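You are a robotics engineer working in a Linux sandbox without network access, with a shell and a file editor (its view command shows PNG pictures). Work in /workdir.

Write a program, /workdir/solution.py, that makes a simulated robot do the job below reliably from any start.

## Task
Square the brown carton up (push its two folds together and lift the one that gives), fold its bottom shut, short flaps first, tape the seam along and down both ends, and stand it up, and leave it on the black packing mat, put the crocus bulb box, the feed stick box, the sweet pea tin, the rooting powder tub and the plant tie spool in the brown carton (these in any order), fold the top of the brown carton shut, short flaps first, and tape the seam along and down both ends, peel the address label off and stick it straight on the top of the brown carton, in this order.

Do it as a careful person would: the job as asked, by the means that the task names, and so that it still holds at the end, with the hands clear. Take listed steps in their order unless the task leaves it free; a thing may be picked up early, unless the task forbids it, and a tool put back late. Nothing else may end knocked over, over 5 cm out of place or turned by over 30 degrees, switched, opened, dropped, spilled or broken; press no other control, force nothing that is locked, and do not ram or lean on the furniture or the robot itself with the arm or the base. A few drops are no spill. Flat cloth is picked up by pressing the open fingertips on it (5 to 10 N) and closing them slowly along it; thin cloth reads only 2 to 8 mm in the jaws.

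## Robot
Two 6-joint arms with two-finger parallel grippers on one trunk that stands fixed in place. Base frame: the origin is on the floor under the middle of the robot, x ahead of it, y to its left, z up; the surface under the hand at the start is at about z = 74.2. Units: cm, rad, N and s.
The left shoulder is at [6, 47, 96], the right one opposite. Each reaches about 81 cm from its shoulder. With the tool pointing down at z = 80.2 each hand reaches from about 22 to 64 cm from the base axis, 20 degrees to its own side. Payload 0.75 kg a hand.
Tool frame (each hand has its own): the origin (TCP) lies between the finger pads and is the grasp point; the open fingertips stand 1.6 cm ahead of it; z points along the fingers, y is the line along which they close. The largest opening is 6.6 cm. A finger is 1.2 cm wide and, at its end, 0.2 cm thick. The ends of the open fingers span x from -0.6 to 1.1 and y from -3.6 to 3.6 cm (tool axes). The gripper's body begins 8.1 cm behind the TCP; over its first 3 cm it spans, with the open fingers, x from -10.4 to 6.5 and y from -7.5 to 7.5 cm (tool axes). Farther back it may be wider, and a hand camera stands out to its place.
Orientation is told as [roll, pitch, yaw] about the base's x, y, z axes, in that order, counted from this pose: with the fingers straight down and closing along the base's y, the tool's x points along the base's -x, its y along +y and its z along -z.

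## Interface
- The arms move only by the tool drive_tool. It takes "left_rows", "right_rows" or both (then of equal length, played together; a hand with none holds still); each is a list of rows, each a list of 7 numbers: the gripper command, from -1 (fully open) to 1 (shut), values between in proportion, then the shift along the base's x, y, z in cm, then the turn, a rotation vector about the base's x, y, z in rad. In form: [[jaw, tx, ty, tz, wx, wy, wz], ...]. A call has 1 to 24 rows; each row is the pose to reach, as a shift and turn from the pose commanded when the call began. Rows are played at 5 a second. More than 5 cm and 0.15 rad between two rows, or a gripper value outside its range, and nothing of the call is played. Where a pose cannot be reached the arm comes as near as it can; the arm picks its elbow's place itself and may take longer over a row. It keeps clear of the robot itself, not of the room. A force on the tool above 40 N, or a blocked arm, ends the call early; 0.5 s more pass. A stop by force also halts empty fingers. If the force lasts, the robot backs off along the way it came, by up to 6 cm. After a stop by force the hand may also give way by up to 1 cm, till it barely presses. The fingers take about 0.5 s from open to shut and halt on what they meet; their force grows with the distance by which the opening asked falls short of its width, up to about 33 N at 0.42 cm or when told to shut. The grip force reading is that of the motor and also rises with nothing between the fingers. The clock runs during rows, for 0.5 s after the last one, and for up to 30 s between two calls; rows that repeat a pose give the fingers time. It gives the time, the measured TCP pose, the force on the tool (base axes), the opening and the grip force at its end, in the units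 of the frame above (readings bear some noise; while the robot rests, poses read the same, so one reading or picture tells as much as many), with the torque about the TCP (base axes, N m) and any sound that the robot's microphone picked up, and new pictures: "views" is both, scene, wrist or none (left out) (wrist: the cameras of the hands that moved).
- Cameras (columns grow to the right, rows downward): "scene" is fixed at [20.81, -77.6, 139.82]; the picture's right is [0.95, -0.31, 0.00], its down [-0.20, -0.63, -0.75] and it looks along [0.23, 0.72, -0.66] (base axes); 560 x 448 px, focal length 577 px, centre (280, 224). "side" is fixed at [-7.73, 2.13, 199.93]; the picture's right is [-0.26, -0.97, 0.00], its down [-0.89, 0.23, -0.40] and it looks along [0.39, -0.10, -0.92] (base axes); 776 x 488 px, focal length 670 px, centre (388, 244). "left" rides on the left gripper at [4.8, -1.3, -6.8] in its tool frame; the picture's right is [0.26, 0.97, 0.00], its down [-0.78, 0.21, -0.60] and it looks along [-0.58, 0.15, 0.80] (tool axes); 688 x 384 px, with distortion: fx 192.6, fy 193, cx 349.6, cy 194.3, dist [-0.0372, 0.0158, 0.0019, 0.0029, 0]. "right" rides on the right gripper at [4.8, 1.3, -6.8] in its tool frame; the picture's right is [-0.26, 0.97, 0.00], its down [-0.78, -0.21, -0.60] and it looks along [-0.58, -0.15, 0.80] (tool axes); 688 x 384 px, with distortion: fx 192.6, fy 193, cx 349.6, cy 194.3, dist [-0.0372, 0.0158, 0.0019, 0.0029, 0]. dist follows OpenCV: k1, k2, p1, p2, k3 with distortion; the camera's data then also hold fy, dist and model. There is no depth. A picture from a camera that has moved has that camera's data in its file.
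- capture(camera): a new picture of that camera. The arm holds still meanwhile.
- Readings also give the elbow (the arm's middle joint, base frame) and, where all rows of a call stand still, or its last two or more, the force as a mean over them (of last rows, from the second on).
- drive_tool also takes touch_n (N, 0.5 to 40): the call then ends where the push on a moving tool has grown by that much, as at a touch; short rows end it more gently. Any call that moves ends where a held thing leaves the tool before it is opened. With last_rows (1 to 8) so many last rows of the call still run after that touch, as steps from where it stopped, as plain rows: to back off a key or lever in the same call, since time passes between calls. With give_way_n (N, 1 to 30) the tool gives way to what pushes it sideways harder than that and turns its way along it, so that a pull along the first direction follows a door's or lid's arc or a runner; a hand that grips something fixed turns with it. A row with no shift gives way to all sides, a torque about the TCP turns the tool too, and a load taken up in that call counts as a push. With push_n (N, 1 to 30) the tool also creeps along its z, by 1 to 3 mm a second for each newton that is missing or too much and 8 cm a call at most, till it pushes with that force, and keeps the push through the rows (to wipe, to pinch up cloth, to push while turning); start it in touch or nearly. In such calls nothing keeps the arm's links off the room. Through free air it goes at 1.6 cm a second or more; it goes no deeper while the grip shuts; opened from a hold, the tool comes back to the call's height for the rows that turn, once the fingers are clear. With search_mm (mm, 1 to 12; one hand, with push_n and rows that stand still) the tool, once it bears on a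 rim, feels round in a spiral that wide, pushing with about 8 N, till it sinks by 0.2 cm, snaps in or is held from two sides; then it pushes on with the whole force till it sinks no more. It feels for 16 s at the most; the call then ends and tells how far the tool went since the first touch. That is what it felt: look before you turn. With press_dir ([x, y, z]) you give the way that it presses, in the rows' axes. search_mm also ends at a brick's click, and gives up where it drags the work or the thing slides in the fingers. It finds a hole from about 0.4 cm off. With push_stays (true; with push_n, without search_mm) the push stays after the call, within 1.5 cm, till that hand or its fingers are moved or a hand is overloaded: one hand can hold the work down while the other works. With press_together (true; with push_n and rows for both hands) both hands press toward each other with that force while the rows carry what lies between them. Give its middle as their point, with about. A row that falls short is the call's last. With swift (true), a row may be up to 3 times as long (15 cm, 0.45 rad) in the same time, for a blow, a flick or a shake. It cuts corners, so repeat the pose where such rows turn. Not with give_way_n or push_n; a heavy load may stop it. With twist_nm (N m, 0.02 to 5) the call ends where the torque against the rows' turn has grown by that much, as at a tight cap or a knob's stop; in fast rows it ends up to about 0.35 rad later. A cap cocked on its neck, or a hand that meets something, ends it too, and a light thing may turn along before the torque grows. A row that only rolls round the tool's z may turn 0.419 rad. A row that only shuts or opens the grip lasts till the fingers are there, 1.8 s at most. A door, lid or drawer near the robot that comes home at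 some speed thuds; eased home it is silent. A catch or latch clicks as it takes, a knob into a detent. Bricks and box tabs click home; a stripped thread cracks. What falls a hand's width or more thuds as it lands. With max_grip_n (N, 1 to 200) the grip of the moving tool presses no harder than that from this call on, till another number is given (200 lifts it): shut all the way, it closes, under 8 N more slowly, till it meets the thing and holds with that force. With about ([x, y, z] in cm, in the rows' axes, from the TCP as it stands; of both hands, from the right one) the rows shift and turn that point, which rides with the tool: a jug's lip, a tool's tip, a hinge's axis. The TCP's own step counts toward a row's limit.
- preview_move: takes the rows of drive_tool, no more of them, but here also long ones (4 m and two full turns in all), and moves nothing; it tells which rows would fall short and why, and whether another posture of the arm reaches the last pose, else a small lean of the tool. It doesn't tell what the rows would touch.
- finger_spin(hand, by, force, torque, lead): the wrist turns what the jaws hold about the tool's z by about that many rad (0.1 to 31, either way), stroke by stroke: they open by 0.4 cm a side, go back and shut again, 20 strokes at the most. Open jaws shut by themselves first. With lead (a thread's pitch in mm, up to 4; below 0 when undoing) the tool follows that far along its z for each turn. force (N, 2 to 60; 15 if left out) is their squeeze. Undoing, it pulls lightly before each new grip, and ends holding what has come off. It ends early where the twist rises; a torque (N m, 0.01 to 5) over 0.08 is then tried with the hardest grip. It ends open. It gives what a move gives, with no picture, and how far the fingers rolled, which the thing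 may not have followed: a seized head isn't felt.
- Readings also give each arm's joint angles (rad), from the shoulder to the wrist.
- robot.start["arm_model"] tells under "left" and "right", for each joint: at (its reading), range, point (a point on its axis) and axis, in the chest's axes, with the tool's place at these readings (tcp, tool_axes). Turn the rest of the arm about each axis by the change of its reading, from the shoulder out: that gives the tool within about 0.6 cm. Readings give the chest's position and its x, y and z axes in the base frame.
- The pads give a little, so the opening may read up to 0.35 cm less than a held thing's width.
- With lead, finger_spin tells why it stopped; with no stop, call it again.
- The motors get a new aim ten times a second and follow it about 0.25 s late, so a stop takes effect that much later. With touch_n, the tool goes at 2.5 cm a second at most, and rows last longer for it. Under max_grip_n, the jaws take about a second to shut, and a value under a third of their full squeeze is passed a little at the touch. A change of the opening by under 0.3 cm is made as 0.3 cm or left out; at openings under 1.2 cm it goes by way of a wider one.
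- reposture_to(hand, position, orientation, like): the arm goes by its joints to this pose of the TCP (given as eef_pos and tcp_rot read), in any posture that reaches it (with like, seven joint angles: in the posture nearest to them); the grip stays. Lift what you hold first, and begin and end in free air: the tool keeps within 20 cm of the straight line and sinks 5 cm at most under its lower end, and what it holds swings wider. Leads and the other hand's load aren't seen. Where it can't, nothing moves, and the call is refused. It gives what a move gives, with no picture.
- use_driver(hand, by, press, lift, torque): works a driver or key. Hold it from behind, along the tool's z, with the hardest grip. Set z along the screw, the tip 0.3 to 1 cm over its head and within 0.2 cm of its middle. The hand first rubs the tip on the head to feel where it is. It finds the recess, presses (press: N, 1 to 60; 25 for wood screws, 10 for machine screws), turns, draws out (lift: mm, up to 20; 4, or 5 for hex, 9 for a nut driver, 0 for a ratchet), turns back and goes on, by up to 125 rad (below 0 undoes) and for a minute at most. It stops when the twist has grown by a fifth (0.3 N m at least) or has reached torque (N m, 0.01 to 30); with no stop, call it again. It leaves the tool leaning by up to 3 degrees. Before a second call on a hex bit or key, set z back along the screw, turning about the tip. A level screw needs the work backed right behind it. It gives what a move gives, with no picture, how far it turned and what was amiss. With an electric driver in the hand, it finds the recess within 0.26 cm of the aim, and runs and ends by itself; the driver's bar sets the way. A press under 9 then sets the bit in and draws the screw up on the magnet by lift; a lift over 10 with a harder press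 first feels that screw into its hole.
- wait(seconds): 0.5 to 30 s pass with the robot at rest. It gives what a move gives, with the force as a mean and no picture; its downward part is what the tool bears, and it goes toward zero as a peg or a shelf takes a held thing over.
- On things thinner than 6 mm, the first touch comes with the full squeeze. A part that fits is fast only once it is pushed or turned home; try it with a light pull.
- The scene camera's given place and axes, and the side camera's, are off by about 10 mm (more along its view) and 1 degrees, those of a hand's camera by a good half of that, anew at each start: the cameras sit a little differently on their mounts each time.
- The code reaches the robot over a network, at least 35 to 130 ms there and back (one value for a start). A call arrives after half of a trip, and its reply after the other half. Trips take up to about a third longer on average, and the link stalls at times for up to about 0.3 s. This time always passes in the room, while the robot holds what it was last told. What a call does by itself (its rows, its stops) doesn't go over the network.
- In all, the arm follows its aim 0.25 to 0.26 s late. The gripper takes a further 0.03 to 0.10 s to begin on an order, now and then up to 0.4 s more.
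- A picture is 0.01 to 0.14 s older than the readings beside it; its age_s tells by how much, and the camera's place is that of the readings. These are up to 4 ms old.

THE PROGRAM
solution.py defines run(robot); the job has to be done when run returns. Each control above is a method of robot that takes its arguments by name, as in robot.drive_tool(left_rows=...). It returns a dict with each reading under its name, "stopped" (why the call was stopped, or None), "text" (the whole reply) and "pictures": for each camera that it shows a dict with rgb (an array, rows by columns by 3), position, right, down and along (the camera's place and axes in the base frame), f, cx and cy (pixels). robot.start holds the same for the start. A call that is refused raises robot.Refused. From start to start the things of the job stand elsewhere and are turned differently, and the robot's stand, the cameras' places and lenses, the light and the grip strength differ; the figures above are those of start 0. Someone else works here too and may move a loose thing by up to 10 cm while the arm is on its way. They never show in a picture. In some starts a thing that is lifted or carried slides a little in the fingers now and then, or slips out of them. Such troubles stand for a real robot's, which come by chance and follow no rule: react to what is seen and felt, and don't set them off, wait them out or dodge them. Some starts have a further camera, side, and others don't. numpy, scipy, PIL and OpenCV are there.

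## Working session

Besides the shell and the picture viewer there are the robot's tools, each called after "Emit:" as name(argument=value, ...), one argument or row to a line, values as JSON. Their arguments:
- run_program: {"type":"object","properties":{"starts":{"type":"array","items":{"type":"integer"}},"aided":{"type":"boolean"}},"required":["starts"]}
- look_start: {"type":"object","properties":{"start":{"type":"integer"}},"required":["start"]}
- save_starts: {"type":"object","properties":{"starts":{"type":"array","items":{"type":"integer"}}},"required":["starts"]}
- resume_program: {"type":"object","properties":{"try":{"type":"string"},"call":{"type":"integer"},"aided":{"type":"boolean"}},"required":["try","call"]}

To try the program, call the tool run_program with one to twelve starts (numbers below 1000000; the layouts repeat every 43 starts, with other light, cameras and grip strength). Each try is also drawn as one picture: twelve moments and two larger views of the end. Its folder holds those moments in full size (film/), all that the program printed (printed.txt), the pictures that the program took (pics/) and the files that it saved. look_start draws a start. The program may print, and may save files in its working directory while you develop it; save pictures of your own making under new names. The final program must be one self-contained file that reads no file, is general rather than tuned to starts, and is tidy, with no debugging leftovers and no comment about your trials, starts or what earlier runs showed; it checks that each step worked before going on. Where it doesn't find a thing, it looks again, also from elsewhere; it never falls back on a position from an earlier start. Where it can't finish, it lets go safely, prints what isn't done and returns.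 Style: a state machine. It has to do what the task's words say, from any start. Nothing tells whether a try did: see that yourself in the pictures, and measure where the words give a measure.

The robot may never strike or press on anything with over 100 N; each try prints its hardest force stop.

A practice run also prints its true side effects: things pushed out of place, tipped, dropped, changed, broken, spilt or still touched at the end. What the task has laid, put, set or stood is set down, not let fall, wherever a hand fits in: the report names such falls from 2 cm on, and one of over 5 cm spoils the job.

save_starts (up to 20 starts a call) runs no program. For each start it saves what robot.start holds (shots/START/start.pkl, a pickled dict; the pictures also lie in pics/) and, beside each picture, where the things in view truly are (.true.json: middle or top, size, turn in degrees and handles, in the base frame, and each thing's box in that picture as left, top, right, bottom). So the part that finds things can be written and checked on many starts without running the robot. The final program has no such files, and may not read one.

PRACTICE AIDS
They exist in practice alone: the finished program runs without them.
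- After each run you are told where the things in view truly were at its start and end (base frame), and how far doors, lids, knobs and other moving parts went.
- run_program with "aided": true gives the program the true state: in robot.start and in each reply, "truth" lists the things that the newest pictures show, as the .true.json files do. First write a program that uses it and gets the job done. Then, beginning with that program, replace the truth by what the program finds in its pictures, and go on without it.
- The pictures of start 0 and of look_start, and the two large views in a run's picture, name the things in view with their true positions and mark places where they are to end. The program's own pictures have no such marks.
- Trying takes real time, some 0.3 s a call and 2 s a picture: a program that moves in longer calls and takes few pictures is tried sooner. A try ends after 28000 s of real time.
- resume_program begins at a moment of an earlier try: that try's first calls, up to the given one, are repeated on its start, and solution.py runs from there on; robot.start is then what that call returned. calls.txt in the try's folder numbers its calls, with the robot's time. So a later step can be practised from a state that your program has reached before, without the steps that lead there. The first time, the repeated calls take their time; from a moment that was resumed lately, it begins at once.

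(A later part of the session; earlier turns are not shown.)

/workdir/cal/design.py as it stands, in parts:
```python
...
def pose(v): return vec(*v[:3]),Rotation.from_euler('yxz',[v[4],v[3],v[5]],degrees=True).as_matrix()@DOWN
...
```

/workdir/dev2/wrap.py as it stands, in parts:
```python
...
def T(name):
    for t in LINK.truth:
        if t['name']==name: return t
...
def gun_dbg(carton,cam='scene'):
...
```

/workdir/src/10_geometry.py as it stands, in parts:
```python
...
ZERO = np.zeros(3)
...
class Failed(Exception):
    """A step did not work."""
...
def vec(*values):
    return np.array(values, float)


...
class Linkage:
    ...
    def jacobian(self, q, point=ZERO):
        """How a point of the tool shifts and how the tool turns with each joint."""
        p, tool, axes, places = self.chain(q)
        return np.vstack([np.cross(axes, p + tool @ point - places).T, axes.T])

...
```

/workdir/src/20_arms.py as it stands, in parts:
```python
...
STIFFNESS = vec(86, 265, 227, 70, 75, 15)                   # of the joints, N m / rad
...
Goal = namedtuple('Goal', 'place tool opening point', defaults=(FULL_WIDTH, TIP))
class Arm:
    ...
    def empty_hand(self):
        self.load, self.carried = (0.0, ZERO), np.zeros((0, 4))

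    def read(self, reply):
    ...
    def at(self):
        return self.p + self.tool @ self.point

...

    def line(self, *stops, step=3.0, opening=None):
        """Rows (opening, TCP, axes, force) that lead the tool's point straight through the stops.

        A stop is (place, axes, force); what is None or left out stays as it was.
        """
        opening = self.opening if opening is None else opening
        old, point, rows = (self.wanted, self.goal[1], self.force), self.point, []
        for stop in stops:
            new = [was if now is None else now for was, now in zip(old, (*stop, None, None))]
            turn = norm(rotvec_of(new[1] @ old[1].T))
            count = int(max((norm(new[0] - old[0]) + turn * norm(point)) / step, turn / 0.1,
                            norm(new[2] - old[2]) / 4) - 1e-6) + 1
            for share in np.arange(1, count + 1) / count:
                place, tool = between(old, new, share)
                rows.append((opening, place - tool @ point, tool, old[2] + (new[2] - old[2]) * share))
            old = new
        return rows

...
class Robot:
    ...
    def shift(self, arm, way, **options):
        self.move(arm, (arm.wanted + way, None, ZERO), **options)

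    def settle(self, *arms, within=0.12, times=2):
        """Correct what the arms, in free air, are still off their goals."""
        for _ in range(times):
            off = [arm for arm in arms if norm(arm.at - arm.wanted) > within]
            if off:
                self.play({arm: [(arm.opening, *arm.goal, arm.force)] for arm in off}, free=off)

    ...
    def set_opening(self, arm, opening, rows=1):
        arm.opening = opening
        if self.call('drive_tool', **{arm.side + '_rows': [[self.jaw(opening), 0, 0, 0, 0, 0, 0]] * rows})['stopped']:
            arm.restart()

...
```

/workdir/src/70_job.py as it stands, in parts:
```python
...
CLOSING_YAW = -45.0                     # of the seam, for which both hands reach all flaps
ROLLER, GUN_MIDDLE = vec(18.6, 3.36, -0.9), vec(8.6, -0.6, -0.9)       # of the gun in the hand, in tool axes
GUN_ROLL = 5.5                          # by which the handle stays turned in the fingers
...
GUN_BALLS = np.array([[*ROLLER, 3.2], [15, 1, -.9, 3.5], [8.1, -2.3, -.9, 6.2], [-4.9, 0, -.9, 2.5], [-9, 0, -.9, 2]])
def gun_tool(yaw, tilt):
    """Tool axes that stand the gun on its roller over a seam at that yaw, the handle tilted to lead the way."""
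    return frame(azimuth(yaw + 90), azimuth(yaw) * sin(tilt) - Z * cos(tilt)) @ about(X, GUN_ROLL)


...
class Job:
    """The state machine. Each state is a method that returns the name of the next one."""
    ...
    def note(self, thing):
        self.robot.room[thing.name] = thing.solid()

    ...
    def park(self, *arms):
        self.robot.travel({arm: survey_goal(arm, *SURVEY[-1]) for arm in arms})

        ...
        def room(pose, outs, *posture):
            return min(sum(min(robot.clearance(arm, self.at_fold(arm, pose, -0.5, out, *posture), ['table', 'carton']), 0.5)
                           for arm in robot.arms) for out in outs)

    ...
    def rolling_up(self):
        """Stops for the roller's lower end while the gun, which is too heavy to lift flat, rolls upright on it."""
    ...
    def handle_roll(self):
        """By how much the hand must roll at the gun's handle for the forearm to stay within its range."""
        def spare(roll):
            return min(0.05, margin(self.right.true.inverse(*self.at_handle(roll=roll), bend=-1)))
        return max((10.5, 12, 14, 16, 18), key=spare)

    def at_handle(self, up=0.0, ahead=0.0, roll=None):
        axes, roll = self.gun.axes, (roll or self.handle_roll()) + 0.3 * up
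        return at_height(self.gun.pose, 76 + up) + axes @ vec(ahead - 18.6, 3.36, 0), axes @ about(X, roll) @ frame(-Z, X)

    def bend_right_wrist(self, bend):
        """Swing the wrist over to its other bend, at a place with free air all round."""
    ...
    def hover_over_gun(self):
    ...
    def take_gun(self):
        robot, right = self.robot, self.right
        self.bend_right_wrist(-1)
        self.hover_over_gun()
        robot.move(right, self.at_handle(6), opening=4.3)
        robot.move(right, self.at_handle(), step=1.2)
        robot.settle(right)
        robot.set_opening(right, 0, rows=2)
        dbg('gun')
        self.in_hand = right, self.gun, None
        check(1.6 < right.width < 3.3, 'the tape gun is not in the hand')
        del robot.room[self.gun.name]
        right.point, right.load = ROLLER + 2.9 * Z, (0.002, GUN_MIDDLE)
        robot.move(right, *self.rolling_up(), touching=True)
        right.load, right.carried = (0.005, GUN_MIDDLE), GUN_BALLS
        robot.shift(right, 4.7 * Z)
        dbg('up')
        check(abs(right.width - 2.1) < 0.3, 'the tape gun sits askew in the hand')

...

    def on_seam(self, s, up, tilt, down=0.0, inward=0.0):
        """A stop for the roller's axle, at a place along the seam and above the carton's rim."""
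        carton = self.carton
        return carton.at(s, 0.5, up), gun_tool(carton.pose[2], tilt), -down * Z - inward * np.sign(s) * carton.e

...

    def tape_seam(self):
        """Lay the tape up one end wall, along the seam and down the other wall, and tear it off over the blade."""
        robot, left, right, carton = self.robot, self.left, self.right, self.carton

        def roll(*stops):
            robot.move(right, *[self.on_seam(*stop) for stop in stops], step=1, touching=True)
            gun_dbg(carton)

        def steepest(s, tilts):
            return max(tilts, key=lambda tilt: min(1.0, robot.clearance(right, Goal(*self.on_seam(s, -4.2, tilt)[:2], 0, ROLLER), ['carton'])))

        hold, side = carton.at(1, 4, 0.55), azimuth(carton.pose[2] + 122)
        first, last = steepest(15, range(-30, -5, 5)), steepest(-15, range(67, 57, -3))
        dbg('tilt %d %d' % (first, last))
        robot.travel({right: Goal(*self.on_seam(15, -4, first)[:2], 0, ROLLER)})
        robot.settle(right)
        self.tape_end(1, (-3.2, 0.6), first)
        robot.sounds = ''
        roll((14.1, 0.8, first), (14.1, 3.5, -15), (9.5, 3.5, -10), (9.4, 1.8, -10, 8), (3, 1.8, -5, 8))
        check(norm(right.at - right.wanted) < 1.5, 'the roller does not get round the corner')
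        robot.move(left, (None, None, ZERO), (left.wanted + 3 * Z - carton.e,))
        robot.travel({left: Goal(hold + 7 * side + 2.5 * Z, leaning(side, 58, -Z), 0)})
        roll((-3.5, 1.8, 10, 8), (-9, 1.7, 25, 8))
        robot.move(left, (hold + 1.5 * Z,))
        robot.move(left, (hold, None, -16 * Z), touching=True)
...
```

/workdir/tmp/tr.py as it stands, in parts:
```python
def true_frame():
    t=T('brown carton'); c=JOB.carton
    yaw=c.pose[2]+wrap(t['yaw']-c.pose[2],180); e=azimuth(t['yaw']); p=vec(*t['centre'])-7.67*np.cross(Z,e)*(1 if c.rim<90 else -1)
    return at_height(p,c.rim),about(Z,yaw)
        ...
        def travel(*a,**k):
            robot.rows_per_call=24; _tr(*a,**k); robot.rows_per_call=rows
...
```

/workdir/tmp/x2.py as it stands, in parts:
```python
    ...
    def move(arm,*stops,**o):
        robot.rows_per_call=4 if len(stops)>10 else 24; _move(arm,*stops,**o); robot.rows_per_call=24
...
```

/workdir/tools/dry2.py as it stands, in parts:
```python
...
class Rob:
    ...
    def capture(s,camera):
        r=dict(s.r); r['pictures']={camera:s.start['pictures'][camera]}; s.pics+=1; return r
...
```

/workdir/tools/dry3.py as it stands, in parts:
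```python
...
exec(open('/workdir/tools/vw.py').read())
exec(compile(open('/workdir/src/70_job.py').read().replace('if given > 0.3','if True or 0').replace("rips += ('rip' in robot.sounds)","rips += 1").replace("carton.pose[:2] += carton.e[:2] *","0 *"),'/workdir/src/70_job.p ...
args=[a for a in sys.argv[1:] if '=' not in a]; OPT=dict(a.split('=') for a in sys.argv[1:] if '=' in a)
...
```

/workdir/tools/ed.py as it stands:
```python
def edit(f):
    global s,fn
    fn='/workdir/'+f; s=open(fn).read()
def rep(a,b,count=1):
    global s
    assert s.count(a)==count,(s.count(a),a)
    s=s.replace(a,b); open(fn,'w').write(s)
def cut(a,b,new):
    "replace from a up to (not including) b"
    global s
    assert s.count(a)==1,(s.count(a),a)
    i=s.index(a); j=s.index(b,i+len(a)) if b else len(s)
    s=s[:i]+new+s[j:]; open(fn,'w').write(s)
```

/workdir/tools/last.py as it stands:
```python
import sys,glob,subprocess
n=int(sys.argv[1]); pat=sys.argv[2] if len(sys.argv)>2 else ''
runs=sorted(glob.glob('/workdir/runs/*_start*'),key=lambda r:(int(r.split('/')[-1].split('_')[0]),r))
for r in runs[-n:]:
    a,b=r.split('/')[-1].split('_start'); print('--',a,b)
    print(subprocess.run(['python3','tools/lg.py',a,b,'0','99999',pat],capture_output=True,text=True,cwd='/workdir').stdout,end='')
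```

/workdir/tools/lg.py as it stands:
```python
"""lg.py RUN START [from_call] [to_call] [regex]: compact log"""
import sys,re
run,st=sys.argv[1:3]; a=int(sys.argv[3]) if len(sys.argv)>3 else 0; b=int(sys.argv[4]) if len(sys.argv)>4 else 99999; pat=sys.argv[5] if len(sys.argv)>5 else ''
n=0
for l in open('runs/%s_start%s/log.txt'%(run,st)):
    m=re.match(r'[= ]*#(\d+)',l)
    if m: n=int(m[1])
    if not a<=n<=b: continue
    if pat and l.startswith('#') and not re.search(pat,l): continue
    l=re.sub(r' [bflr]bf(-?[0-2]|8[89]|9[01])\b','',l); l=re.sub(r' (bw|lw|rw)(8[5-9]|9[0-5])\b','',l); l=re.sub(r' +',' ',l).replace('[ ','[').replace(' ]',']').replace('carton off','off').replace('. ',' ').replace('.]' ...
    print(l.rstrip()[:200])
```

View /workdir/runs/153_start48/film.png

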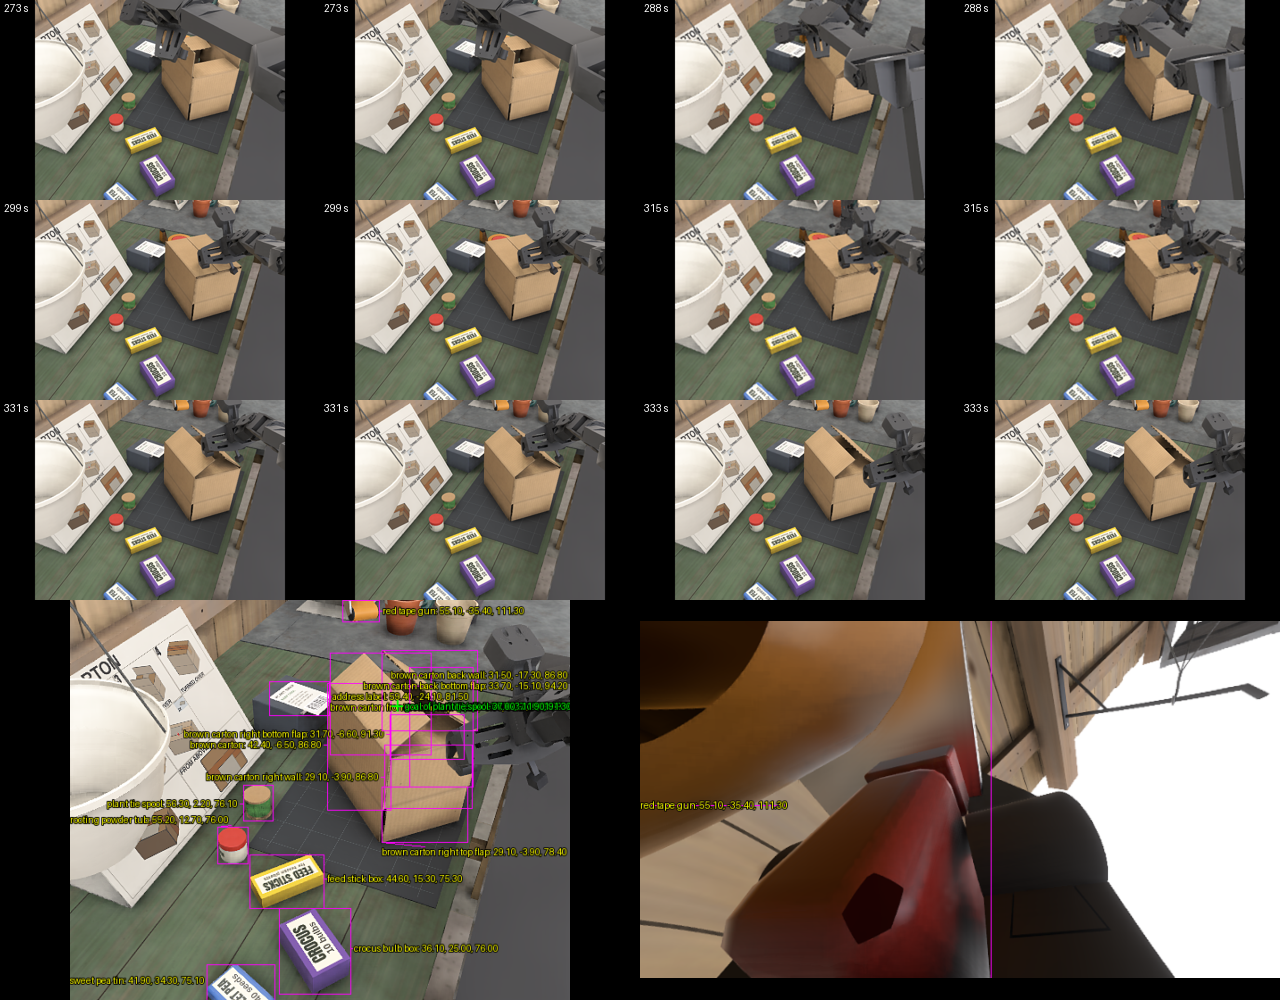

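```bash
cd /workdir; cat > tmp/x6.py <<'EOF'
def in_hand():
    LINK.capture(camera='right'); g=T('red tape gun'); R=JOB.right
    if not g: return '-'
    h=(vec(*g['handles'][0])-R.p)@R.tool; c=(vec(*g['centre'])-R.p)@R.tool; d=c-h
    return '%s c%s w%.1f'%(h,c,R.width)
def x_pick(self):
    robot,right=self.robot,self.right
    self.park(self.left)
    self.bend_right_wrist(-1)
    for k,dz in enumerate(DZ):
        self.hover_over_gun(); print('#pick',dz,'roll',self.handle_roll(),self.gun.pose)
        robot.move(right, self.at_handle(6), opening=4.3)
        robot.move(right, self.at_handle(dz), step=1.2)
        robot.settle(right)
        robot.set_opening(right, 0, rows=2)
        o=['w%.1f F%s'%(right.width,np.round(LINK.last['right_contact_force']))]
        self.in_hand = right, self.gun, None
        del robot.room[self.gun.name]
        right.point, right.load = ROLLER + (2.9+dz) * Z, (0.002, GUN_MIDDLE)
        S=self.rolling_up()
        for part in (S[:3],S[3:7],S[7:11],S[11:]) if k%2 else (S,):
            robot.move(right, *part, touching=True); o.append(in_hand())
        right.load, right.carried = (0.005, GUN_MIDDLE), GUN_BALLS
        robot.shift(right, 4.7 * Z); o.append(in_hand())
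        print('#',*o,sep='\n#   ')
        stops = S[::-1]
        robot.move(right, (stops[0][0] + 1.2 * Z,), step=1.5)
        right.load = (0.002, GUN_MIDDLE)
        robot.move(right, *stops, touching=True)
        right.empty_hand()
        right.point = ZERO
        robot.move(right, self.at_handle(dz), step=1, touching=True)
        robot.set_opening(right, 4.3, rows=2)
        self.in_hand = None
        self.note(self.gun)
        robot.move(right, self.at_handle(7))
    return 'done'
DZ=(0,0,0,0,0.6,0.6,0.6,0.6)
EOF
./mk -r 144 seal FIRST=x_pick tmp/x6.py
```

```text
144_start119 130; 144_start43 185; 144_start44 110; 144_start46 197; 144_start48 157; 144_start50 173; 144_start52 109; 144_start53 129; 144_start54 108; 144_start56 113; 144_start58 124; 144_start90 161; 
```

Emit:
resume_program(
  try="144_start48",
  call=157,
  aided=true,
)

```text
start 48: the program ran to its end; ended at 532 s after 165 calls; force stops 0; side effects: none; picture: runs/158_start48/film.png
truly, at the start (base frame, cm): brown carton middle [34.9, -6.2, 74.4], turned -96.0 degrees; black packing mat top [38.5, -12.0, 74.2], turned 90.0 degrees; crocus bulb box middle [30.2, 16.4, 76.0], turned -65.0 degrees; brown carton inside top [30.5, -5.8, 82.0], turned -96.0 degrees; feed stick box middle [44.6, 15.3, 75.3], turned 50.0 degrees; sweet pea tin middle [55.5, -7.7, 75.2], turned -153.0 degrees; rooting powder tub middle [55.2, 12.7, 76.0], turned 79.0 degrees; plant tie spool middle [56.0, 2.3, 76.1], turned -165.0 degrees; address label middle [59.4, -24.1, 81.5], turned -99.0 degrees; brown carton back wall middle [33.4, -21.2, 75.3], turned to 178.0 degrees (shut 90.0, open 0.0); brown carton back bottom flap middle [24.6, -20.3, 75.3], turned to 0.0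 degrees (shut 90.0, open 0.0); brown carton left wall middle [35.2, -2.7, 75.0], turned to 2.0 degrees (shut 90.0, open 0.0); brown carton back top flap middle [42.3, -22.0, 75.3], turned to 0.0 degrees (shut 90.0, open 0.0); brown carton left bottom flap middle [26.8, -1.9, 75.0], turned to 0.0 degrees (shut 90.0, open 0.0); brown carton front bottom flap middle [26.0, -5.4, 74.4], turned to 0.0 degrees (shut 90.0, open 0.0); brown carton left top flap middle [43.7, -3.6, 75.0], turned to 0.0 degrees (shut 90.0, open 0.0)
truly, at the end (base frame, cm): brown carton middle [43.2, -6.5, 86.8], turned 135.0 degrees; black packing mat top [38.5, -12.0, 74.2], turned 90.0 degrees; crocus bulb box middle [36.1, 25.0, 76.0], turned -36.0 degrees; brown carton inside top [37.8, -11.9, 91.3], turned 135.0 degrees; feed stick box middle [44.6, 15.3, 75.3], turned 50.0 degrees; sweet pea tin middle [41.9, 34.3, 75.1], turned -20.0 degrees; rooting powder tub middle [55.2, 12.7, 76.0], turned 79.0 degrees; plant tie spool middle [56.3, 2.2, 76.1], turned -163.0 degrees; address label middle [59.4, -24.1, 81.5], turned -99.0 degrees; red tape gun middle [50.0, -43.5, 76.9], turned -8.0 degrees; brown carton left wall middle [45.5, -19.6, 86.8], turned to 87.4 degrees (shut 90.0, open 0.0); brown carton left top flap middle [45.5, -19.6, 78.4], turned to 0.0 degrees (shut 90.0, open 0.0); label feeder middle [62.0, -24.5, 77.7], turned -99.0 degrees; brown carton left bottom flap middle [42.9, -16.8, 91.2], turned to 95.4 degrees (shut 90.0, open 0.0); hanging planter middle [57.0, 36.0, 121.1], turned 90.0 degrees; brown carton back wall middle [31.9, -16.9, 86.8], turned to 92.6 degrees (shut 90.0, open 0.0)
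truly, parts that move: brown carton back wall turns from 90 (shut) to 0 (open) degrees: 178 at the start, 92.6 to 178 on the way, 92.6 at the end; brown carton back bottom flap turns from 90 (shut) to 0 (open) degrees: 0 at the start, -1.4 to 0 on the way, -1.4 at the end; brown carton left wall turns from 90 (shut) to 0 (open) degrees: 2 at the start, 2 to 87.4 on the way, 87.4 at the end; brown carton back top flap turns from 90 (shut) to 0 (open) degrees: 0 at the start, 0 to 1.3 on the way, 1.3 at the end; brown carton left bottom flap turns from 90 (shut) to 0 (open) degrees: 0 at the start, 0 to 95.4 on the way, 95.4 at the end; brown carton front bottom flap turns from 90 (shut) to 0 (open) degrees: 0 at the start, 0 to 1.1 on the way, 1.1 at the end; brown carton left top flap turns from 90 (shut) to 0 (open) degrees: 0 at the start, 0 to 0 on the way, 0 at the end; brown carton right bottom flap turns from 90 (shut) to 0 (open) degrees: 96 at the start, 96 to 96 on the way, 96 at the end
12:22:23 end #322 t532 real 147
```

```bash
cd /workdir; python3 tools/last.py 1 '^#(pick| )'
```

```text
-- 158 48
== #157 t273 r0 x_pick
#pick 0 roll 10.5 [62.7 -44.7 2.7]
# w2.1 F[-2 -1 8]
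# [-4.2 -0.6 -1.4] c[5.1 -2.2 -1.1] w1.9
# [-4.2 -0.6 -1.5] c[5.1 -2.2 -1.1] w1.9
#pick 0 roll 10.5 [62.7 -45.4 1.8]
# w2.1 F[-7 0 3]
# [-4.1 -0.1 -1.1] c[5.2 -1.7 -0.9] w2.1
# [-4.1 -0.3 -1.2] c[5.3 -1.9 -0.9] w2.1
# [-4.2 -0.4 -1.2] c[5.2 -2 -0.9] w2.1
# [-4.3 -0.5 -1.1] c[5 -2.3 -0.8] w2.1
# [-4.3 -0.5 -1.1] c[5.1 -2.2 -0.8] w2.1
#pick 0 roll 10.5 [62.8 -46.1 1.1]
# w2.1 F[-6 -1 5]
# [-4.3 -0.6 -1] c[5 -2.2 -0.8] w2.1
# [-4.4 -0.5 -0.9] c[5 -2.3 -0.8] w2.1
#pick 0 roll 10.5 [62.8 -46.7 0.2]
# w2.1 F[-6 0 6]
# [-4.2 0 -1.1] c[5.2 -1.8 -0.8] w2.1
# [-4.2 -0.2 -1.1] c[5.2 -2 -0.9] w2.1
# [-4.2 -0.4 -1.2] c[5.1 -2.1 -1] w2.1
# [-4.3 -0.5 -1.1] c[5 -2.2 -0.8] w2.1
# [-4.4 -0.5 -1] c[5 -2.2 -0.8] w2.1
#pick 0.6 roll 10.5 [62.8 -47.4 -0.4]
# w2.2 F[-2 1 -0]
# [-4.2 -0.5 -0.8] c[5.1 -2.2 0] w2.2
# [-4.2 -0.4 -0.8] c[5.1 -2.2 -0] w2.2
#pick 0.6 roll 10.5 [62.5 -48.5 -3.8]
# w2.2 F[-1 0 2]
# [-4.2 -0.1 -0.5] c[5.2 -1.7 -0.2] w2.2
# [-4.2 -0.3 -0.6] c[5.2 -2 -0.2] w2.2
# [-4.2 -0.4 -0.5] c[5.1 -2 -0.3] w2.2
# [-4.3 -0.6 -0.4] c[4.9 -2.2 -0.2] w2.2
# [-4.3 -0.5 -0.4] c[5 -2.2 -0.2] w2.2
#pick 0.6 roll 10.5 [62.5 -48.8 -5.2]
# w2.3 F[-2 -2 0]
# [-4.4 -0.3 -0.9] c[4.9 -2.1 0] w2.2
# [-3.9 -0.4 -1] c[5.4 -2.1 0.1] w2.1
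#pick 0.6 roll 10.5 [62.4 -49.6 -6.6]
# w2.2 F[4 2 -0]
# [-3.7 -0.1 -0.8] c[5.6 -1.8 -0.3] w2.2
# [-3.7 -0.2 -0.8] c[5.7 -1.9 -0.2] w2.2
# [-3.8 -0.3 -0.9] c[5.5 -2.1 -0.2] w2.2
# [-3.9 -0.4 -0.8] c[5.4 -2.2 -0.2] w2.2
# [-3.9 -0.4 -0.8] c[5.5 -2.2 -0.2] w2.2
end #322 t532 real 147
```

```bash
cd /workdir; cat > tmp/e.py <<'EOF'
exec(open('tools/ed.py').read()); edit('src/70_job.py')
cut('    def on_seam(self', '    def tape_seam(self', '''    def on_seam(self, s, up, tilt, down=0.0, aside=0.0):
        """A stop for the roller's axle, at a place along the seam and above the carton's rim."""
        return self.carton.at(s, 0.15 + aside, up), gun_tool(self.carton.pose[2], tilt), -down * Z

    def tape_end(self, end, heights, tilt):
        """Creep up to an end wall till the tape is heard to catch, and roll it on; a harder push would twist the gun in the fingers."""
        robot, right, carton = self.robot, self.right, self.carton
        for aside in (0, -1.3, 1.3):
            def roller(s, up=heights[0]):
                return self.on_seam(end * s, up, tilt, 0, aside)
            robot.move(right, roller(15), roller(13.8), step=0.5, touching=True)
            robot.sounds, give = '', right.softness(carton.e)
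            for s in np.arange(13.4, 8, -0.3):
                robot.move(right, roller(s), touching=True)
                if 'rip' in robot.sounds or end * (right.at - right.wanted) @ carton.e > 0.3 + 5 * give:
                    break
            print('#lag', s, give, end * (right.at - right.wanted) @ carton.e)
            gun_dbg(carton)
            if 'rip' in robot.sounds:
                robot.move(right, roller(s - 0.3), roller(s - 0.3, heights[1]), step=0.4, touching=True)
                gun_dbg(carton)
                carton.pose[:2] += (carton.e * ((right.at - carton.at(12.3 * end)) @ carton.e) + carton.n * aside / 2)[:2]
                return
        raise Failed('the tape does not stick to an end wall')

''')
rep("self.tape_end(1, (-3.2, 0.6), first)","self.tape_end(1, (-3.1, 0.6), first)")
rep("76 + up) + axes","76.25 + up) + axes")
rep("vec(18.6, 3.36, -0.9), vec(8.6, -0.6, -0.9)","vec(18.6, 3.36, -0.65), vec(8.6, -0.6, -0.65)")
rep("robot.move(right, *self.rolling_up(), touching=True)","robot.move(right, *self.rolling_up(), step=1.5, touching=True)")
edit('src/20_arms.py')
rep("    def line(self, *stops","""    def softness(self, way):
        \"\"\"How far the tool's point yields that way to one newton.\"\"\"
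        return ((way @ self.true.jacobian(self.goal_q, self.point)[:3]) ** 2 / STIFFNESS).sum() / 100

    def line(self, *stops""")
EOF
python3 tmp/e.py; ./mk -r 144 seal FIRST=x_seal tmp/look.py
```

```text
144_start119 130; 144_start43 185; 144_start44 110; 144_start46 197; 144_start48 157; 144_start50 173; 144_start52 109; 144_start53 129; 144_start54 108; 144_start56 113; 144_start58 124; 144_start90 161; 
```

Emit:
resume_program(
  try="144_start54",
  call=108,
  aided=true,
)

```text
start 54: the program ran to its end; ended at 335 s after 82 calls; force stops 0; side effects: sw gun is still touched; picture: runs/159_start54/film.png
truly, at the start (base frame, cm): brown carton middle [33.7, -2.2, 74.4], turned -74.0 degrees; black packing mat top [38.5, -7.0, 74.2], turned 90.0 degrees; crocus bulb box middle [32.8, 30.0, 76.0], turned 114.0 degrees; brown carton inside top [29.4, -3.4, 82.0], turned -74.0 degrees; feed stick box middle [41.5, 19.4, 75.2], turned 166.0 degrees; sweet pea tin middle [56.0, 31.2, 75.1], turned 73.0 degrees; rooting powder tub middle [57.5, 20.6, 76.0], turned -120.0 degrees; plant tie spool middle [56.3, 9.5, 76.0], turned 111.0 degrees; address label middle [64.1, -21.3, 81.5], turned -87.0 degrees; hanging planter middle [57.0, 41.0, 121.1], turned 90.0 degrees; brown carton back wall middle [37.7, -16.6, 75.3], turned to 178.0 degrees (shut 90.0, open 0.0); brown carton back bottom flap middle [29.1, -19.0, 75.3], turned to 0.0 degrees (shut 90.0, open 0.0); brown carton front bottom flap middle [25.1, -4.6, 74.4], turned to 0.0 degrees (shut 90.0, open 0.0); brown carton left wall middle [32.7, 1.2, 75.0], turned to 2.0 degrees (shut 90.0, open 0.0); brown carton back top flap middle [46.3, -14.2, 75.3], turned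 to 0.0 degrees (shut 90.0, open 0.0); brown carton left bottom flap middle [24.5, -1.1, 75.0], turned to 0.0 degrees (shut 90.0, open 0.0)
truly, at the end (base frame, cm): brown carton middle [38.8, -6.8, 86.8], turned 140.0 degrees; crocus bulb box middle [32.8, 30.0, 76.0], turned 114.0 degrees; brown carton inside top [33.9, -12.7, 91.3], turned 140.0 degrees; feed stick box middle [41.5, 19.4, 75.2], turned 166.0 degrees; sweet pea tin middle [56.0, 31.2, 75.1], turned 73.0 degrees; rooting powder tub middle [57.5, 20.6, 76.0], turned -120.0 degrees; plant tie spool middle [56.3, 9.5, 76.0], turned 111.0 degrees; address label middle [64.1, -21.3, 81.5], turned -87.0 degrees; red tape gun middle [58.4, -31.1, 111.8], turned 125.0 degrees; brown carton right wall middle [25.3, -5.5, 86.8], turned to 89.6 degrees (shut 90.0, open 0.0); brown carton right bottom flap middle [28.2, -8.0, 91.2], turned to 95.0 degrees (shut 90.0, open 0.0); brown carton right top flap middle [25.3, -5.5, 78.4], turned to 0.0 degrees (shut 90.0, open 0.0); brown carton front bottom flap middle [36.9, -9.2, 94.2], turned to 53.3 degrees (shut 90.0, open 0.0); brown carton back bottom flap middle [30.8, -16.3, 94.4], turned to 50.0 degrees (shut 90.0, open 0.0); brown carton back wall middle [28.9, -18.6, 86.8], turned to 90.4 degrees (shut 90.0, open 0.0); brown carton front top flap middle [38.9, -6.8, 78.0], turned to -1.4 degrees (shut 90.0, open 0.0)
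truly, parts that move: brown carton back wall turns from 90 (shut) to 0 (open) degrees: 178 at the start, 90.4 to 178 on the way, 90.4 at the end; brown carton back bottom flap turns from 90 (shut) to 0 (open) degrees: 0 at the start, -0.9 to 90.5 on the way, 50 at the end; brown carton front bottom flap turns from 90 (shut) to 0 (open) degrees: 0 at the start, 0 to 90.4 on the way, 53.3 at the end; brown carton left wall turns from 90 (shut) to 0 (open) degrees: 2 at the start, 2 to 90.6 on the way, 89.6 at the end; brown carton back top flap turns from 90 (shut) to 0 (open) degrees: 0 at the start, 0 to 7.1 on the way, 7.1 at the end; brown carton left bottom flap turns from 90 (shut) to 0 (open) degrees: 0 at the start, 0 to 93.7 on the way, 93.6 at the end; brown carton right bottom flap turns from 90 (shut) to 0 (open) degrees: 95.2 at the start, 95 to 95.2 on the way, 95 at the end; brown carton right wall turns from 90 (shut) to 0 (open) degrees: 87.4 at the start, 87.4 to 90.6 on the way, 89.6 at the end
12:26:16 FAILED the tape does not stick along the seam
 end #190 t335 real 96
```

Emit:
resume_program(
  try="144_start48",
  call=157,
  aided=true,
)

```text
start 48: the program ran to its end; ended at 405 s after 73 calls; force stops 0; side effects: sw gun is still touched; picture: runs/160_start48/film.png
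truly, at the start (base frame, cm): brown carton middle [34.9, -6.2, 74.4], turned -96.0 degrees; black packing mat top [38.5, -12.0, 74.2], turned 90.0 degrees; crocus bulb box middle [30.2, 16.4, 76.0], turned -65.0 degrees; brown carton inside top [30.5, -5.8, 82.0], turned -96.0 degrees; feed stick box middle [44.6, 15.3, 75.3], turned 50.0 degrees; sweet pea tin middle [55.5, -7.7, 75.2], turned -153.0 degrees; rooting powder tub middle [55.2, 12.7, 76.0], turned 79.0 degrees; plant tie spool middle [56.0, 2.3, 76.1], turned -165.0 degrees; address label middle [59.4, -24.1, 81.5], turned -99.0 degrees; brown carton back wall middle [33.4, -21.2, 75.3], turned to 178.0 degrees (shut 90.0, open 0.0); brown carton back bottom flap middle [24.6, -20.3, 75.3], turned to 0.0 degrees (shut 90.0, open 0.0); brown carton left wall middle [35.2, -2.7, 75.0], turned to 2.0 degrees (shut 90.0, open 0.0); brown carton back top flap middle [42.3, -22.0, 75.3], turned to 0.0 degrees (shut 90.0, open 0.0); brown carton left bottom flap middle [26.8, -1.9, 75.0], turned to 0.0 degrees (shut 90.0, open 0.0); brown carton front bottom flap middle [26.0, -5.4, 74.4], turned to 0.0 degrees (shut 90.0, open 0.0); brown carton left top flap middle [43.7, -3.6, 75.0], turned to 0.0 degrees (shut 90.0, open 0.0)
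truly, at the end (base frame, cm): brown carton middle [42.2, -6.6, 86.8], turned 135.0 degrees; black packing mat top [38.5, -12.0, 74.2], turned 90.0 degrees; crocus bulb box middle [36.1, 25.0, 76.0], turned -36.0 degrees; brown carton inside top [36.7, -12.0, 91.3], turned 135.0 degrees; feed stick box middle [44.6, 15.3, 75.3], turned 50.0 degrees; sweet pea tin middle [41.9, 34.3, 75.1], turned -20.0 degrees; rooting powder tub middle [55.2, 12.7, 76.0], turned 79.0 degrees; plant tie spool middle [56.3, 2.2, 76.1], turned -163.0 degrees; address label middle [59.4, -24.1, 81.5], turned -99.0 degrees; red tape gun middle [56.0, -33.6, 112.4], turned 152.0 degrees; brown carton right wall middle [28.9, -4.1, 86.8], turned to 89.9 degrees (shut 90.0, open 0.0); brown carton right bottom flap middle [31.5, -6.8, 91.2], turned to 95.3 degrees (shut 90.0, open 0.0); brown carton right top flap middle [28.9, -4.1, 78.4], turned to 0.3 degrees (shut 90.0, open 0.0); brown carton front bottom flap middle [39.5, -9.3, 91.9], turned to 90.7 degrees (shut 90.0, open 0.0); brown carton back bottom flap middle [34.0, -14.7, 91.9], turned to 90.5 degrees (shut 90.0, open 0.0); brown carton back wall middle [31.3, -17.4, 86.8], turned to 90.1 degrees (shut 90.0, open 0.0)
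truly, parts that move: brown carton back wall turns from 90 (shut) to 0 (open) degrees: 178 at the start, 90 to 178 on the way, 90.1 at the end; brown carton back bottom flap turns from 90 (shut) to 0 (open) degrees: 0 at the start, -1.4 to 90.7 on the way, 90.5 at the end; brown carton left wall turns from 90 (shut) to 0 (open) degrees: 2 at the start, 2 to 90 on the way, 89.9 at the end; brown carton back top flap turns from 90 (shut) to 0 (open) degrees: 0 at the start, 0 to 0 on the way, 0 at the end; brown carton left bottom flap turns from 90 (shut) to 0 (open) degrees: 0 at the start, 0 to 95.4 on the way, 95.4 at the end; brown carton front bottom flap turns from 90 (shut) to 0 (open) degrees: 0 at the start, 0 to 90.7 on the way, 90.7 at the end; brown carton left top flap turns from 90 (shut) to 0 (open) degrees: 0 at the start, 0 to 0 on the way, 0 at the end; brown carton right bottom flap turns from 90 (shut) to 0 (open) degrees: 96 at the start, 94.5 to 96 on the way, 95.3 at the end
12:28:14 end #230 t404 real 93
```

Emit:
resume_program(
  try="144_start52",
  call=109,
  aided=true,
)

```text
start 52: the program ran to its end; ended at 319 s after 71 calls; force stops 0; side effects: sw gun is still touched; picture: runs/161_start52/film.png
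truly, at the start (base frame, cm): brown carton middle [43.5, 0.5, 74.4], turned -90.0 degrees; black packing mat top [43.5, -7.0, 74.2], turned 90.0 degrees; crocus bulb box middle [34.0, 24.7, 76.0], turned 116.0 degrees; brown carton inside top [39.0, 0.5, 82.0], turned -90.0 degrees; feed stick box middle [46.3, 31.3, 75.2], turned -90.0 degrees; sweet pea tin middle [55.9, 26.1, 75.1], turned -70.0 degrees; rooting powder tub middle [63.9, 21.2, 76.0], turned -90.0 degrees; plant tie spool middle [64.1, 12.9, 76.0], turned -165.0 degrees; address label middle [66.5, -17.0, 81.5], turned -90.0 degrees; hanging planter middle [62.0, 41.0, 121.1], turned 90.0 degrees; brown carton back bottom flap middle [34.6, -14.5, 75.3], turned to 0.0 degrees (shut 90.0, open 0.0); brown carton back wall middle [43.5, -14.5, 75.3], turned to 178.0 degrees (shut 90.0, open 0.0); brown carton front bottom flap middle [34.6, 0.5, 74.4], turned to 0.0 degrees (shut 90.0, open 0.0); brown carton left bottom flap middle [35.0, 4.0, 75.0], turned to 0.0 degrees (shut 90.0, open 0.0); brown carton left wall middle [43.5, 4.0, 75.0], turned to 2.0 degrees (shut 90.0, open 0.0); brown carton back top flap middle [52.4, -14.5, 75.3], turned to 0.0 degrees (shut 90.0, open 0.0)
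truly, at the end (base frame, cm): brown carton middle [44.5, -6.0, 86.8], turned 138.0 degrees; black packing mat top [43.5, -7.0, 74.2], turned 90.0 degrees; crocus bulb box middle [34.0, 24.7, 76.0], turned 116.0 degrees; brown carton inside top [39.3, -11.7, 91.3], turned 138.0 degrees; feed stick box middle [46.3, 31.3, 75.2], turned -90.0 degrees; sweet pea tin middle [55.9, 26.1, 75.1], turned -70.0 degrees; rooting powder tub middle [63.9, 21.2, 76.0], turned -90.0 degrees; plant tie spool middle [64.1, 12.9, 76.0], turned -165.0 degrees; address label middle [66.5, -17.0, 81.5], turned -90.0 degrees; red tape gun middle [59.4, -31.8, 112.1], turned 143.0 degrees; brown carton right wall middle [30.8, -4.0, 86.8], turned to 87.7 degrees (shut 90.0, open 0.0); brown carton right bottom flap middle [33.5, -6.7, 91.3], turned to 94.0 degrees (shut 90.0, open 0.0); brown carton right top flap middle [30.8, -4.0, 78.4], turned to 0.0 degrees (shut 90.0, open 0.0); brown carton front bottom flap middle [41.9, -8.8, 91.9], turned to 90.5 degrees (shut 90.0, open 0.0); brown carton back bottom flap middle [36.3, -14.2, 91.9], turned to 90.3 degrees (shut 90.0, open 0.0); brown carton back wall middle [33.8, -17.0, 86.8], turned to 92.3 degrees (shut 90.0, open 0.0)
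truly, parts that move: brown carton back bottom flap turns from 90 (shut) to 0 (open) degrees: 0 at the start, -2.2 to 90.5 on the way, 90.3 at the end; brown carton back wall turns from 90 (shut) to 0 (open) degrees: 178 at the start, 45 to 178 on the way, 92.3 at the end; brown carton front bottom flap turns from 90 (shut) to 0 (open) degrees: 0 at the start, 0 to 90.5 on the way, 90.5 at the end; brown carton left bottom flap turns from 90 (shut) to 0 (open) degrees: 0 at the start, 0 to 161 on the way, 95.9 at the end; brown carton left wall turns from 90 (shut) to 0 (open) degrees: 2 at the start, 2 to 135 on the way, 87.7 at the end; brown carton back top flap turns from 90 (shut) to 0 (open) degrees: 0 at the start, -0.4 to 2.3 on the way, 1.4 at the end; brown carton left top flap turns from 90 (shut) to 0 (open) degrees: 0 at the start, 0 to 0 on the way, 0 at the end; brown carton front top flap turns from 90 (shut) to 0 (open) degrees: 0 at the start, 0 to 2.5 on the way, 2.5 at the end
12:31:36 end #180 t319 real 90
```

```bash
cd /workdir; python3 tools/last.py 3 'rel|lag|heard'
```

```text
-- 159 54
== #108 t198 r0 x_seal
 #111 MOVED brown carton by [-0.7 -0.6 0 1 0] in seal>fold_long_flaps
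#lag 7.999999999999988 0.4408245464024701 2.01485690628986
#156 [10 0.2 -3] rel [12.2 0.9 -5.4 -19.2 0] F [11 5 -7] w2.38 off [0.3 -1.1 0.5]
 #167 heard rip
#lag 10.699999999999994 0.4289364771448125 1.5729009479844163
#168 [12.3 -1.2 -3.4] rel [12.3 -0.1 -4.6 -27 -1.1] F [10 5 -7] w2.17 off [0.4 -1.1 0.5]
#170 [11.7 -1.1 0.1] rel [12.1 0.1 -1.4 -25.4 -1.1] F [5 0 -10] w2.20 off [0.4 -1.1 0.5]
 #172 heard snap
#173 [3.5 0.4 2.2] rel [2.7 0.9 1.4 -4.6 -1] F [3 4 7] w2.17 off [0.9 -0.3 0.5]
#177 [-8.9 0.5 2.1] rel [-8.7 1.5 1.5 26.2 -1.9] F [4 -4 5] w2.17 off [0.9 -0.3 0.5]
#181 [-14.9 0.2 -0.6] rel [-14.8 1 -0.9 60.8 -1.5] F [6 -5 -3] w2.17 off [0.9 0 0.5]
FAILED the tape does not stick along the seam
 #183 MOVED brown carton by [-2 0.3 0 -1 0] in draw_back>set_opening
 #183 REACH left row 1 (row 1: the arm can't take that pose from this posture; short by 0.0 cm and 0.105 rad)
 #184 MOVED brown carton by [-1.1 -0.4 0 3 0] in draw_back
end #190 t335 real 96
-- 160 48
== #157 t273 r0 x_seal
 #160 MOVED brown carton by [-0.7 -0.8 0 0 0] in seal>fold_long_flaps
 #195 heard rip
#lag 10.699999999999994 0.4251128177623389 1.5968531342619738
#196 [12.3 -0.1 -3.7] rel [12.7 -1.3 -4.3 -28.3 0.5] F [10 6 -9] w2.17 off [0.2 -0.1 1.6]
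 #197 heard rrip
#198 [12 0 -0.1] rel [12.5 -0.9 -0.8 -27.1 0] F [4 -1 -10] w2.20 off [0.2 -0.1 1.6]
 #199 heard rip
 #200 heard rip
#201 [3.4 0 1.7] rel [3.2 -0.5 1.4 -5.1 -0.1] F [2 4 5] w2.17 off [0.4 -0.1 1.6]
 #204 heard rrrip
#205 [-9.1 0.2 1.6] rel [-9 0 1.4 23.7 0.4] F [5 -5 4] w2.17 off [0.4 -0.1 1.6]
 #208 MOVED brown carton by [-0.1 0.9 0 0 0] in seal>tape_seam
 #208 heard rip
#209 [-15 -0.1 -0.5] rel [-14.7 -0.3 -0.6 57.5 0.3] F [7 -4 -2] w2.17 off [0.4 0.2 1.6]
 #219 heard rip
#lag 10.999999999999995 0.41296565012711717 1.5633389560958624
#220 [-12.6 -0.2 -1.3] rel [-12.6 -0.6 -1.8 55.8 -0.6] F [-12 4 -7] w2.17 off [0.4 0.2 1.6]
 #221 heard rip
#222 [-12.3 -0.2 -3.7] rel [-12.6 -0.9 -4.4 54.8 -0.1] F [-5 0 0] w2.20 off [0.4 0.2 1.6]
 #223 heard snap
end #230 t404 real 93
-- 161 52
== #109 t194 r0 x_seal
 #148 heard rip
#lag 10.399999999999993 0.44851168570709177 1.7837888169558223
#149 [12.2 -0.2 -3.3] rel [12.3 -1.4 -3.9 -28.9 0] F [11 5 -7] w2.07 off [-0.2 0.4 1.7]
 #150 heard rrip
#151 [12 -0.1 0.1] rel [12.4 -1.1 -0.8 -27 -0.8] F [5 0 -9] w2.09 off [-0.2 0.4 1.7]
 #152 heard rip
 #153 heard rip
#154 [3.4 0.1 2] rel [3.4 -0.9 1.4 -4.6 0.6] F [3 4 5] w2.07 off [0.1 0.4 1.7]
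 #157 heard rrrip
#158 [-9 0.4 2] rel [-8.7 -0.4 1.4 24.4 -0.1] F [3 -4 6] w2.07 off [0.1 0.5 1.7]
 #161 heard rip
#162 [-15 0.1 -0.6] rel [-14.4 -0.6 -0.8 67 -0.1] F [6 -4 -2] w2.07 off [0.1 0.5 1.7]
 #169 heard rip
#lag 11.899999999999997 0.3906882382685734 1.4438579878635496
#170 [-13.3 -0.2 -1.3] rel [-12.7 -0.7 -1.7 67 -1.8] F [-11 5 -8] w2.07 off [0.1 0.5 1.7]
 #171 heard rip
#172 [-13.2 -0.1 -3.7] rel [-12.9 -1 -4.4 65.3 -0.9] F [-5 -1 -2] w2.07 off [0.1 0.5 1.7]
 #173 heard snap
end #180 t319 real 90
```

```bash
cd /workdir; cat > tmp/x5.py <<'EOF'
def tape_seam(self):
    robot,right,left,carton=self.robot,self.right,self.left,self.carton
    robot.travel({right: Goal(*self.on_seam(10, 7, -5)[:2], 0, ROLLER)})
    robot.settle(right)
    p,A=true_frame(); s=10
    for k,a in enumerate(ASIDE):
        a=a+(p+s*A[:,0]-carton.at())@carton.n-0.15; robot.sounds=''
        robot.move(right,self.on_seam(s,2.6,-5,0,a),touching=True)
        robot.move(right,self.on_seam(s,1.8,-5,8,a),self.on_seam(s-0.8,1.8,-5,8,a),step=0.4,touching=True)
        gun_dbg(carton)
        robot.move(right,self.on_seam(s-0.8,2.6,-5,0,a),touching=True)
        if 'rip' in robot.sounds: s-=1.2
        if s<2.5: break
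    raise Failed('stop')
Job.tape_seam=tape_seam
ASIDE=(3,2.5,2,1.5,1,0.5,-1,-1.5,-2,-2.5,-3)
def x_ends(*a): pass
EOF
./mk -r 144 seal FIRST=x_seal tmp/look.py tmp/tr.py tmp/x5.py
```

```text
144_start119 130; 144_start43 185; 144_start44 110; 144_start46 197; 144_start48 157; 144_start50 173; 144_start52 109; 144_start53 129; 144_start54 108; 144_start56 113; 144_start58 124; 144_start90 161; 
```

Emit:
resume_program(
  try="144_start54",
  call=108,
  aided=true,
)

```text
start 54: the program ran to its end; ended at 298 s after 76 calls; force stops 0; side effects: sw gun is still touched; picture: runs/162_start54/film.png
truly, at the start (base frame, cm): brown carton middle [33.7, -2.2, 74.4], turned -74.0 degrees; black packing mat top [38.5, -7.0, 74.2], turned 90.0 degrees; crocus bulb box middle [32.8, 30.0, 76.0], turned 114.0 degrees; brown carton inside top [29.4, -3.4, 82.0], turned -74.0 degrees; feed stick box middle [41.5, 19.4, 75.2], turned 166.0 degrees; sweet pea tin middle [56.0, 31.2, 75.1], turned 73.0 degrees; rooting powder tub middle [57.5, 20.6, 76.0], turned -120.0 degrees; plant tie spool middle [56.3, 9.5, 76.0], turned 111.0 degrees; address label middle [64.1, -21.3, 81.5], turned -87.0 degrees; hanging planter middle [57.0, 41.0, 121.1], turned 90.0 degrees; brown carton back wall middle [37.7, -16.6, 75.3], turned to 178.0 degrees (shut 90.0, open 0.0); brown carton back bottom flap middle [29.1, -19.0, 75.3], turned to 0.0 degrees (shut 90.0, open 0.0); brown carton front bottom flap middle [25.1, -4.6, 74.4], turned to 0.0 degrees (shut 90.0, open 0.0); brown carton left wall middle [32.7, 1.2, 75.0], turned to 2.0 degrees (shut 90.0, open 0.0); brown carton back top flap middle [46.3, -14.2, 75.3], turned to 0.0 degrees (shut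 90.0, open 0.0); brown carton left bottom flap middle [24.5, -1.1, 75.0], turned to 0.0 degrees (shut 90.0, open 0.0)
truly, at the end (base frame, cm): brown carton middle [42.4, -6.2, 86.8], turned 138.0 degrees; crocus bulb box middle [32.8, 30.0, 76.0], turned 114.0 degrees; brown carton inside top [37.2, -11.9, 91.3], turned 138.0 degrees; feed stick box middle [41.5, 19.4, 75.2], turned 166.0 degrees; sweet pea tin middle [56.0, 31.2, 75.1], turned 73.0 degrees; rooting powder tub middle [57.5, 20.6, 76.0], turned -120.0 degrees; plant tie spool middle [56.3, 9.5, 76.0], turned 111.0 degrees; address label middle [64.1, -21.3, 81.5], turned -87.0 degrees; brown carton right bottom flap middle [31.4, -6.8, 91.2], turned to 95.1 degrees (shut 90.0, open 0.0); red tape gun middle [58.3, -32.0, 112.7], turned 144.0 degrees; brown carton back bottom flap middle [34.1, -14.3, 91.9], turned to 90.4 degrees (shut 90.0, open 0.0); brown carton front bottom flap middle [39.8, -9.0, 91.9], turned to 90.4 degrees (shut 90.0, open 0.0); brown carton right wall middle [28.7, -4.1, 86.8], turned to 87.4 degrees (shut 90.0, open 0.0); brown carton back wall middle [31.6, -17.1, 86.8], turned to 92.6 degrees (shut 90.0, open 0.0); brown carton left bottom flap middle [42.5, -16.5, 91.3], turned to 93.7 degrees (shut 90.0, open 0.0); brown carton right top flap middle [28.7, -4.1, 78.4], turned to 0.0 degrees (shut 90.0, open 0.0)
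truly, parts that move: brown carton back wall turns from 90 (shut) to 0 (open) degrees: 178 at the start, 92.5 to 178 on the way, 92.6 at the end; brown carton back bottom flap turns from 90 (shut) to 0 (open) degrees: 0 at the start, -0.9 to 90.5 on the way, 90.4 at the end; brown carton front bottom flap turns from 90 (shut) to 0 (open) degrees: 0 at the start, 0 to 90.4 on the way, 90.4 at the end; brown carton left wall turns from 90 (shut) to 0 (open) degrees: 2 at the start, 2 to 87.5 on the way, 87.5 at the end; brown carton back top flap turns from 90 (shut) to 0 (open) degrees: 0 at the start, 0 to 7 on the way, 7 at the end; brown carton left bottom flap turns from 90 (shut) to 0 (open) degrees: 0 at the start, 0 to 93.7 on the way, 93.7 at the end; brown carton right bottom flap turns from 90 (shut) to 0 (open) degrees: 95.2 at the start, 95.1 to 95.2 on the way, 95.1 at the end; brown carton right wall turns from 90 (shut) to 0 (open) degrees: 87.4 at the start, 87.4 to 87.5 on the way, 87.4 at the end
12:34:13 FAILED stop
 end #184 t298 real 73
```

```bash
cd /workdir; python3 tools/last.py 1 'rel|lag|heard'
```

```text
-- 162 54
== #108 t198 r0 x_seal
 #111 MOVED brown carton by [-0.7 -0.7 0 1 0] in seal>fold_long_flaps
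#138 [9.6 2 1.9] rel [9.5 3.2 1.4 -4.5 -2.7] F [4 5 4] w2.17 off [0.3 -1 0.5]
#142 [9.7 1.5 1.8] rel [9.5 2 1.4 -4.6 -1] F [4 4 5] w2.17 off [0.3 -1 0.5]
 #145 heard rip
#146 [9.8 0.9 1.7] rel [9.5 1.1 1.3 -4.7 -0.2] F [4 5 4] w2.17 off [0.3 -1 0.5]
 #149 heard rip
#150 [8.7 0.4 1.7] rel [8.4 0.4 1.4 -4.6 -0.2] F [3 5 4] w2.17 off [0.3 -0.8 0.5]
 #153 heard rip
#154 [7.3 -0.1 1.7] rel [6.8 -0.2 1.4 -5.1 0.2] F [4 4 4] w2.17 off [0.3 -0.8 0.5]
#158 [6.2 -0.6 1.7] rel [5.8 -0.8 1.4 -4.6 0.7] F [4 6 5] w2.17 off [0.3 -0.8 0.5]
#162 [6.1 -2 1.7] rel [5.6 -2.4 1.4 -5.1 1.1] F [3 4 4] w2.17 off [0.3 -0.8 0.5]
#166 [6 -2.7 1.7] rel [5.7 -3.1 1.4 -4.7 1.5] F [4 5 4] w2.17 off [0.3 -0.8 0.5]
#170 [6 -3 1.6] rel [5.4 -3.7 1.4 -5.2 1.9] F [4 4 4] w2.17 off [0.3 -0.8 0.5]
#174 [6.1 -3.6 1.7] rel [5.6 -4.4 1.3 -4.8 2.4] F [4 4 5] w2.17 off [0.3 -0.8 0.5]
#178 [6 -4.2 1.7] rel [5.4 -5.1 1.5 -5.2 2.8] F [3 5 4] w2.17 off [0.3 -0.8 0.5]
FAILED stop
 #183 heard snap
end #184 t298 real 73
```

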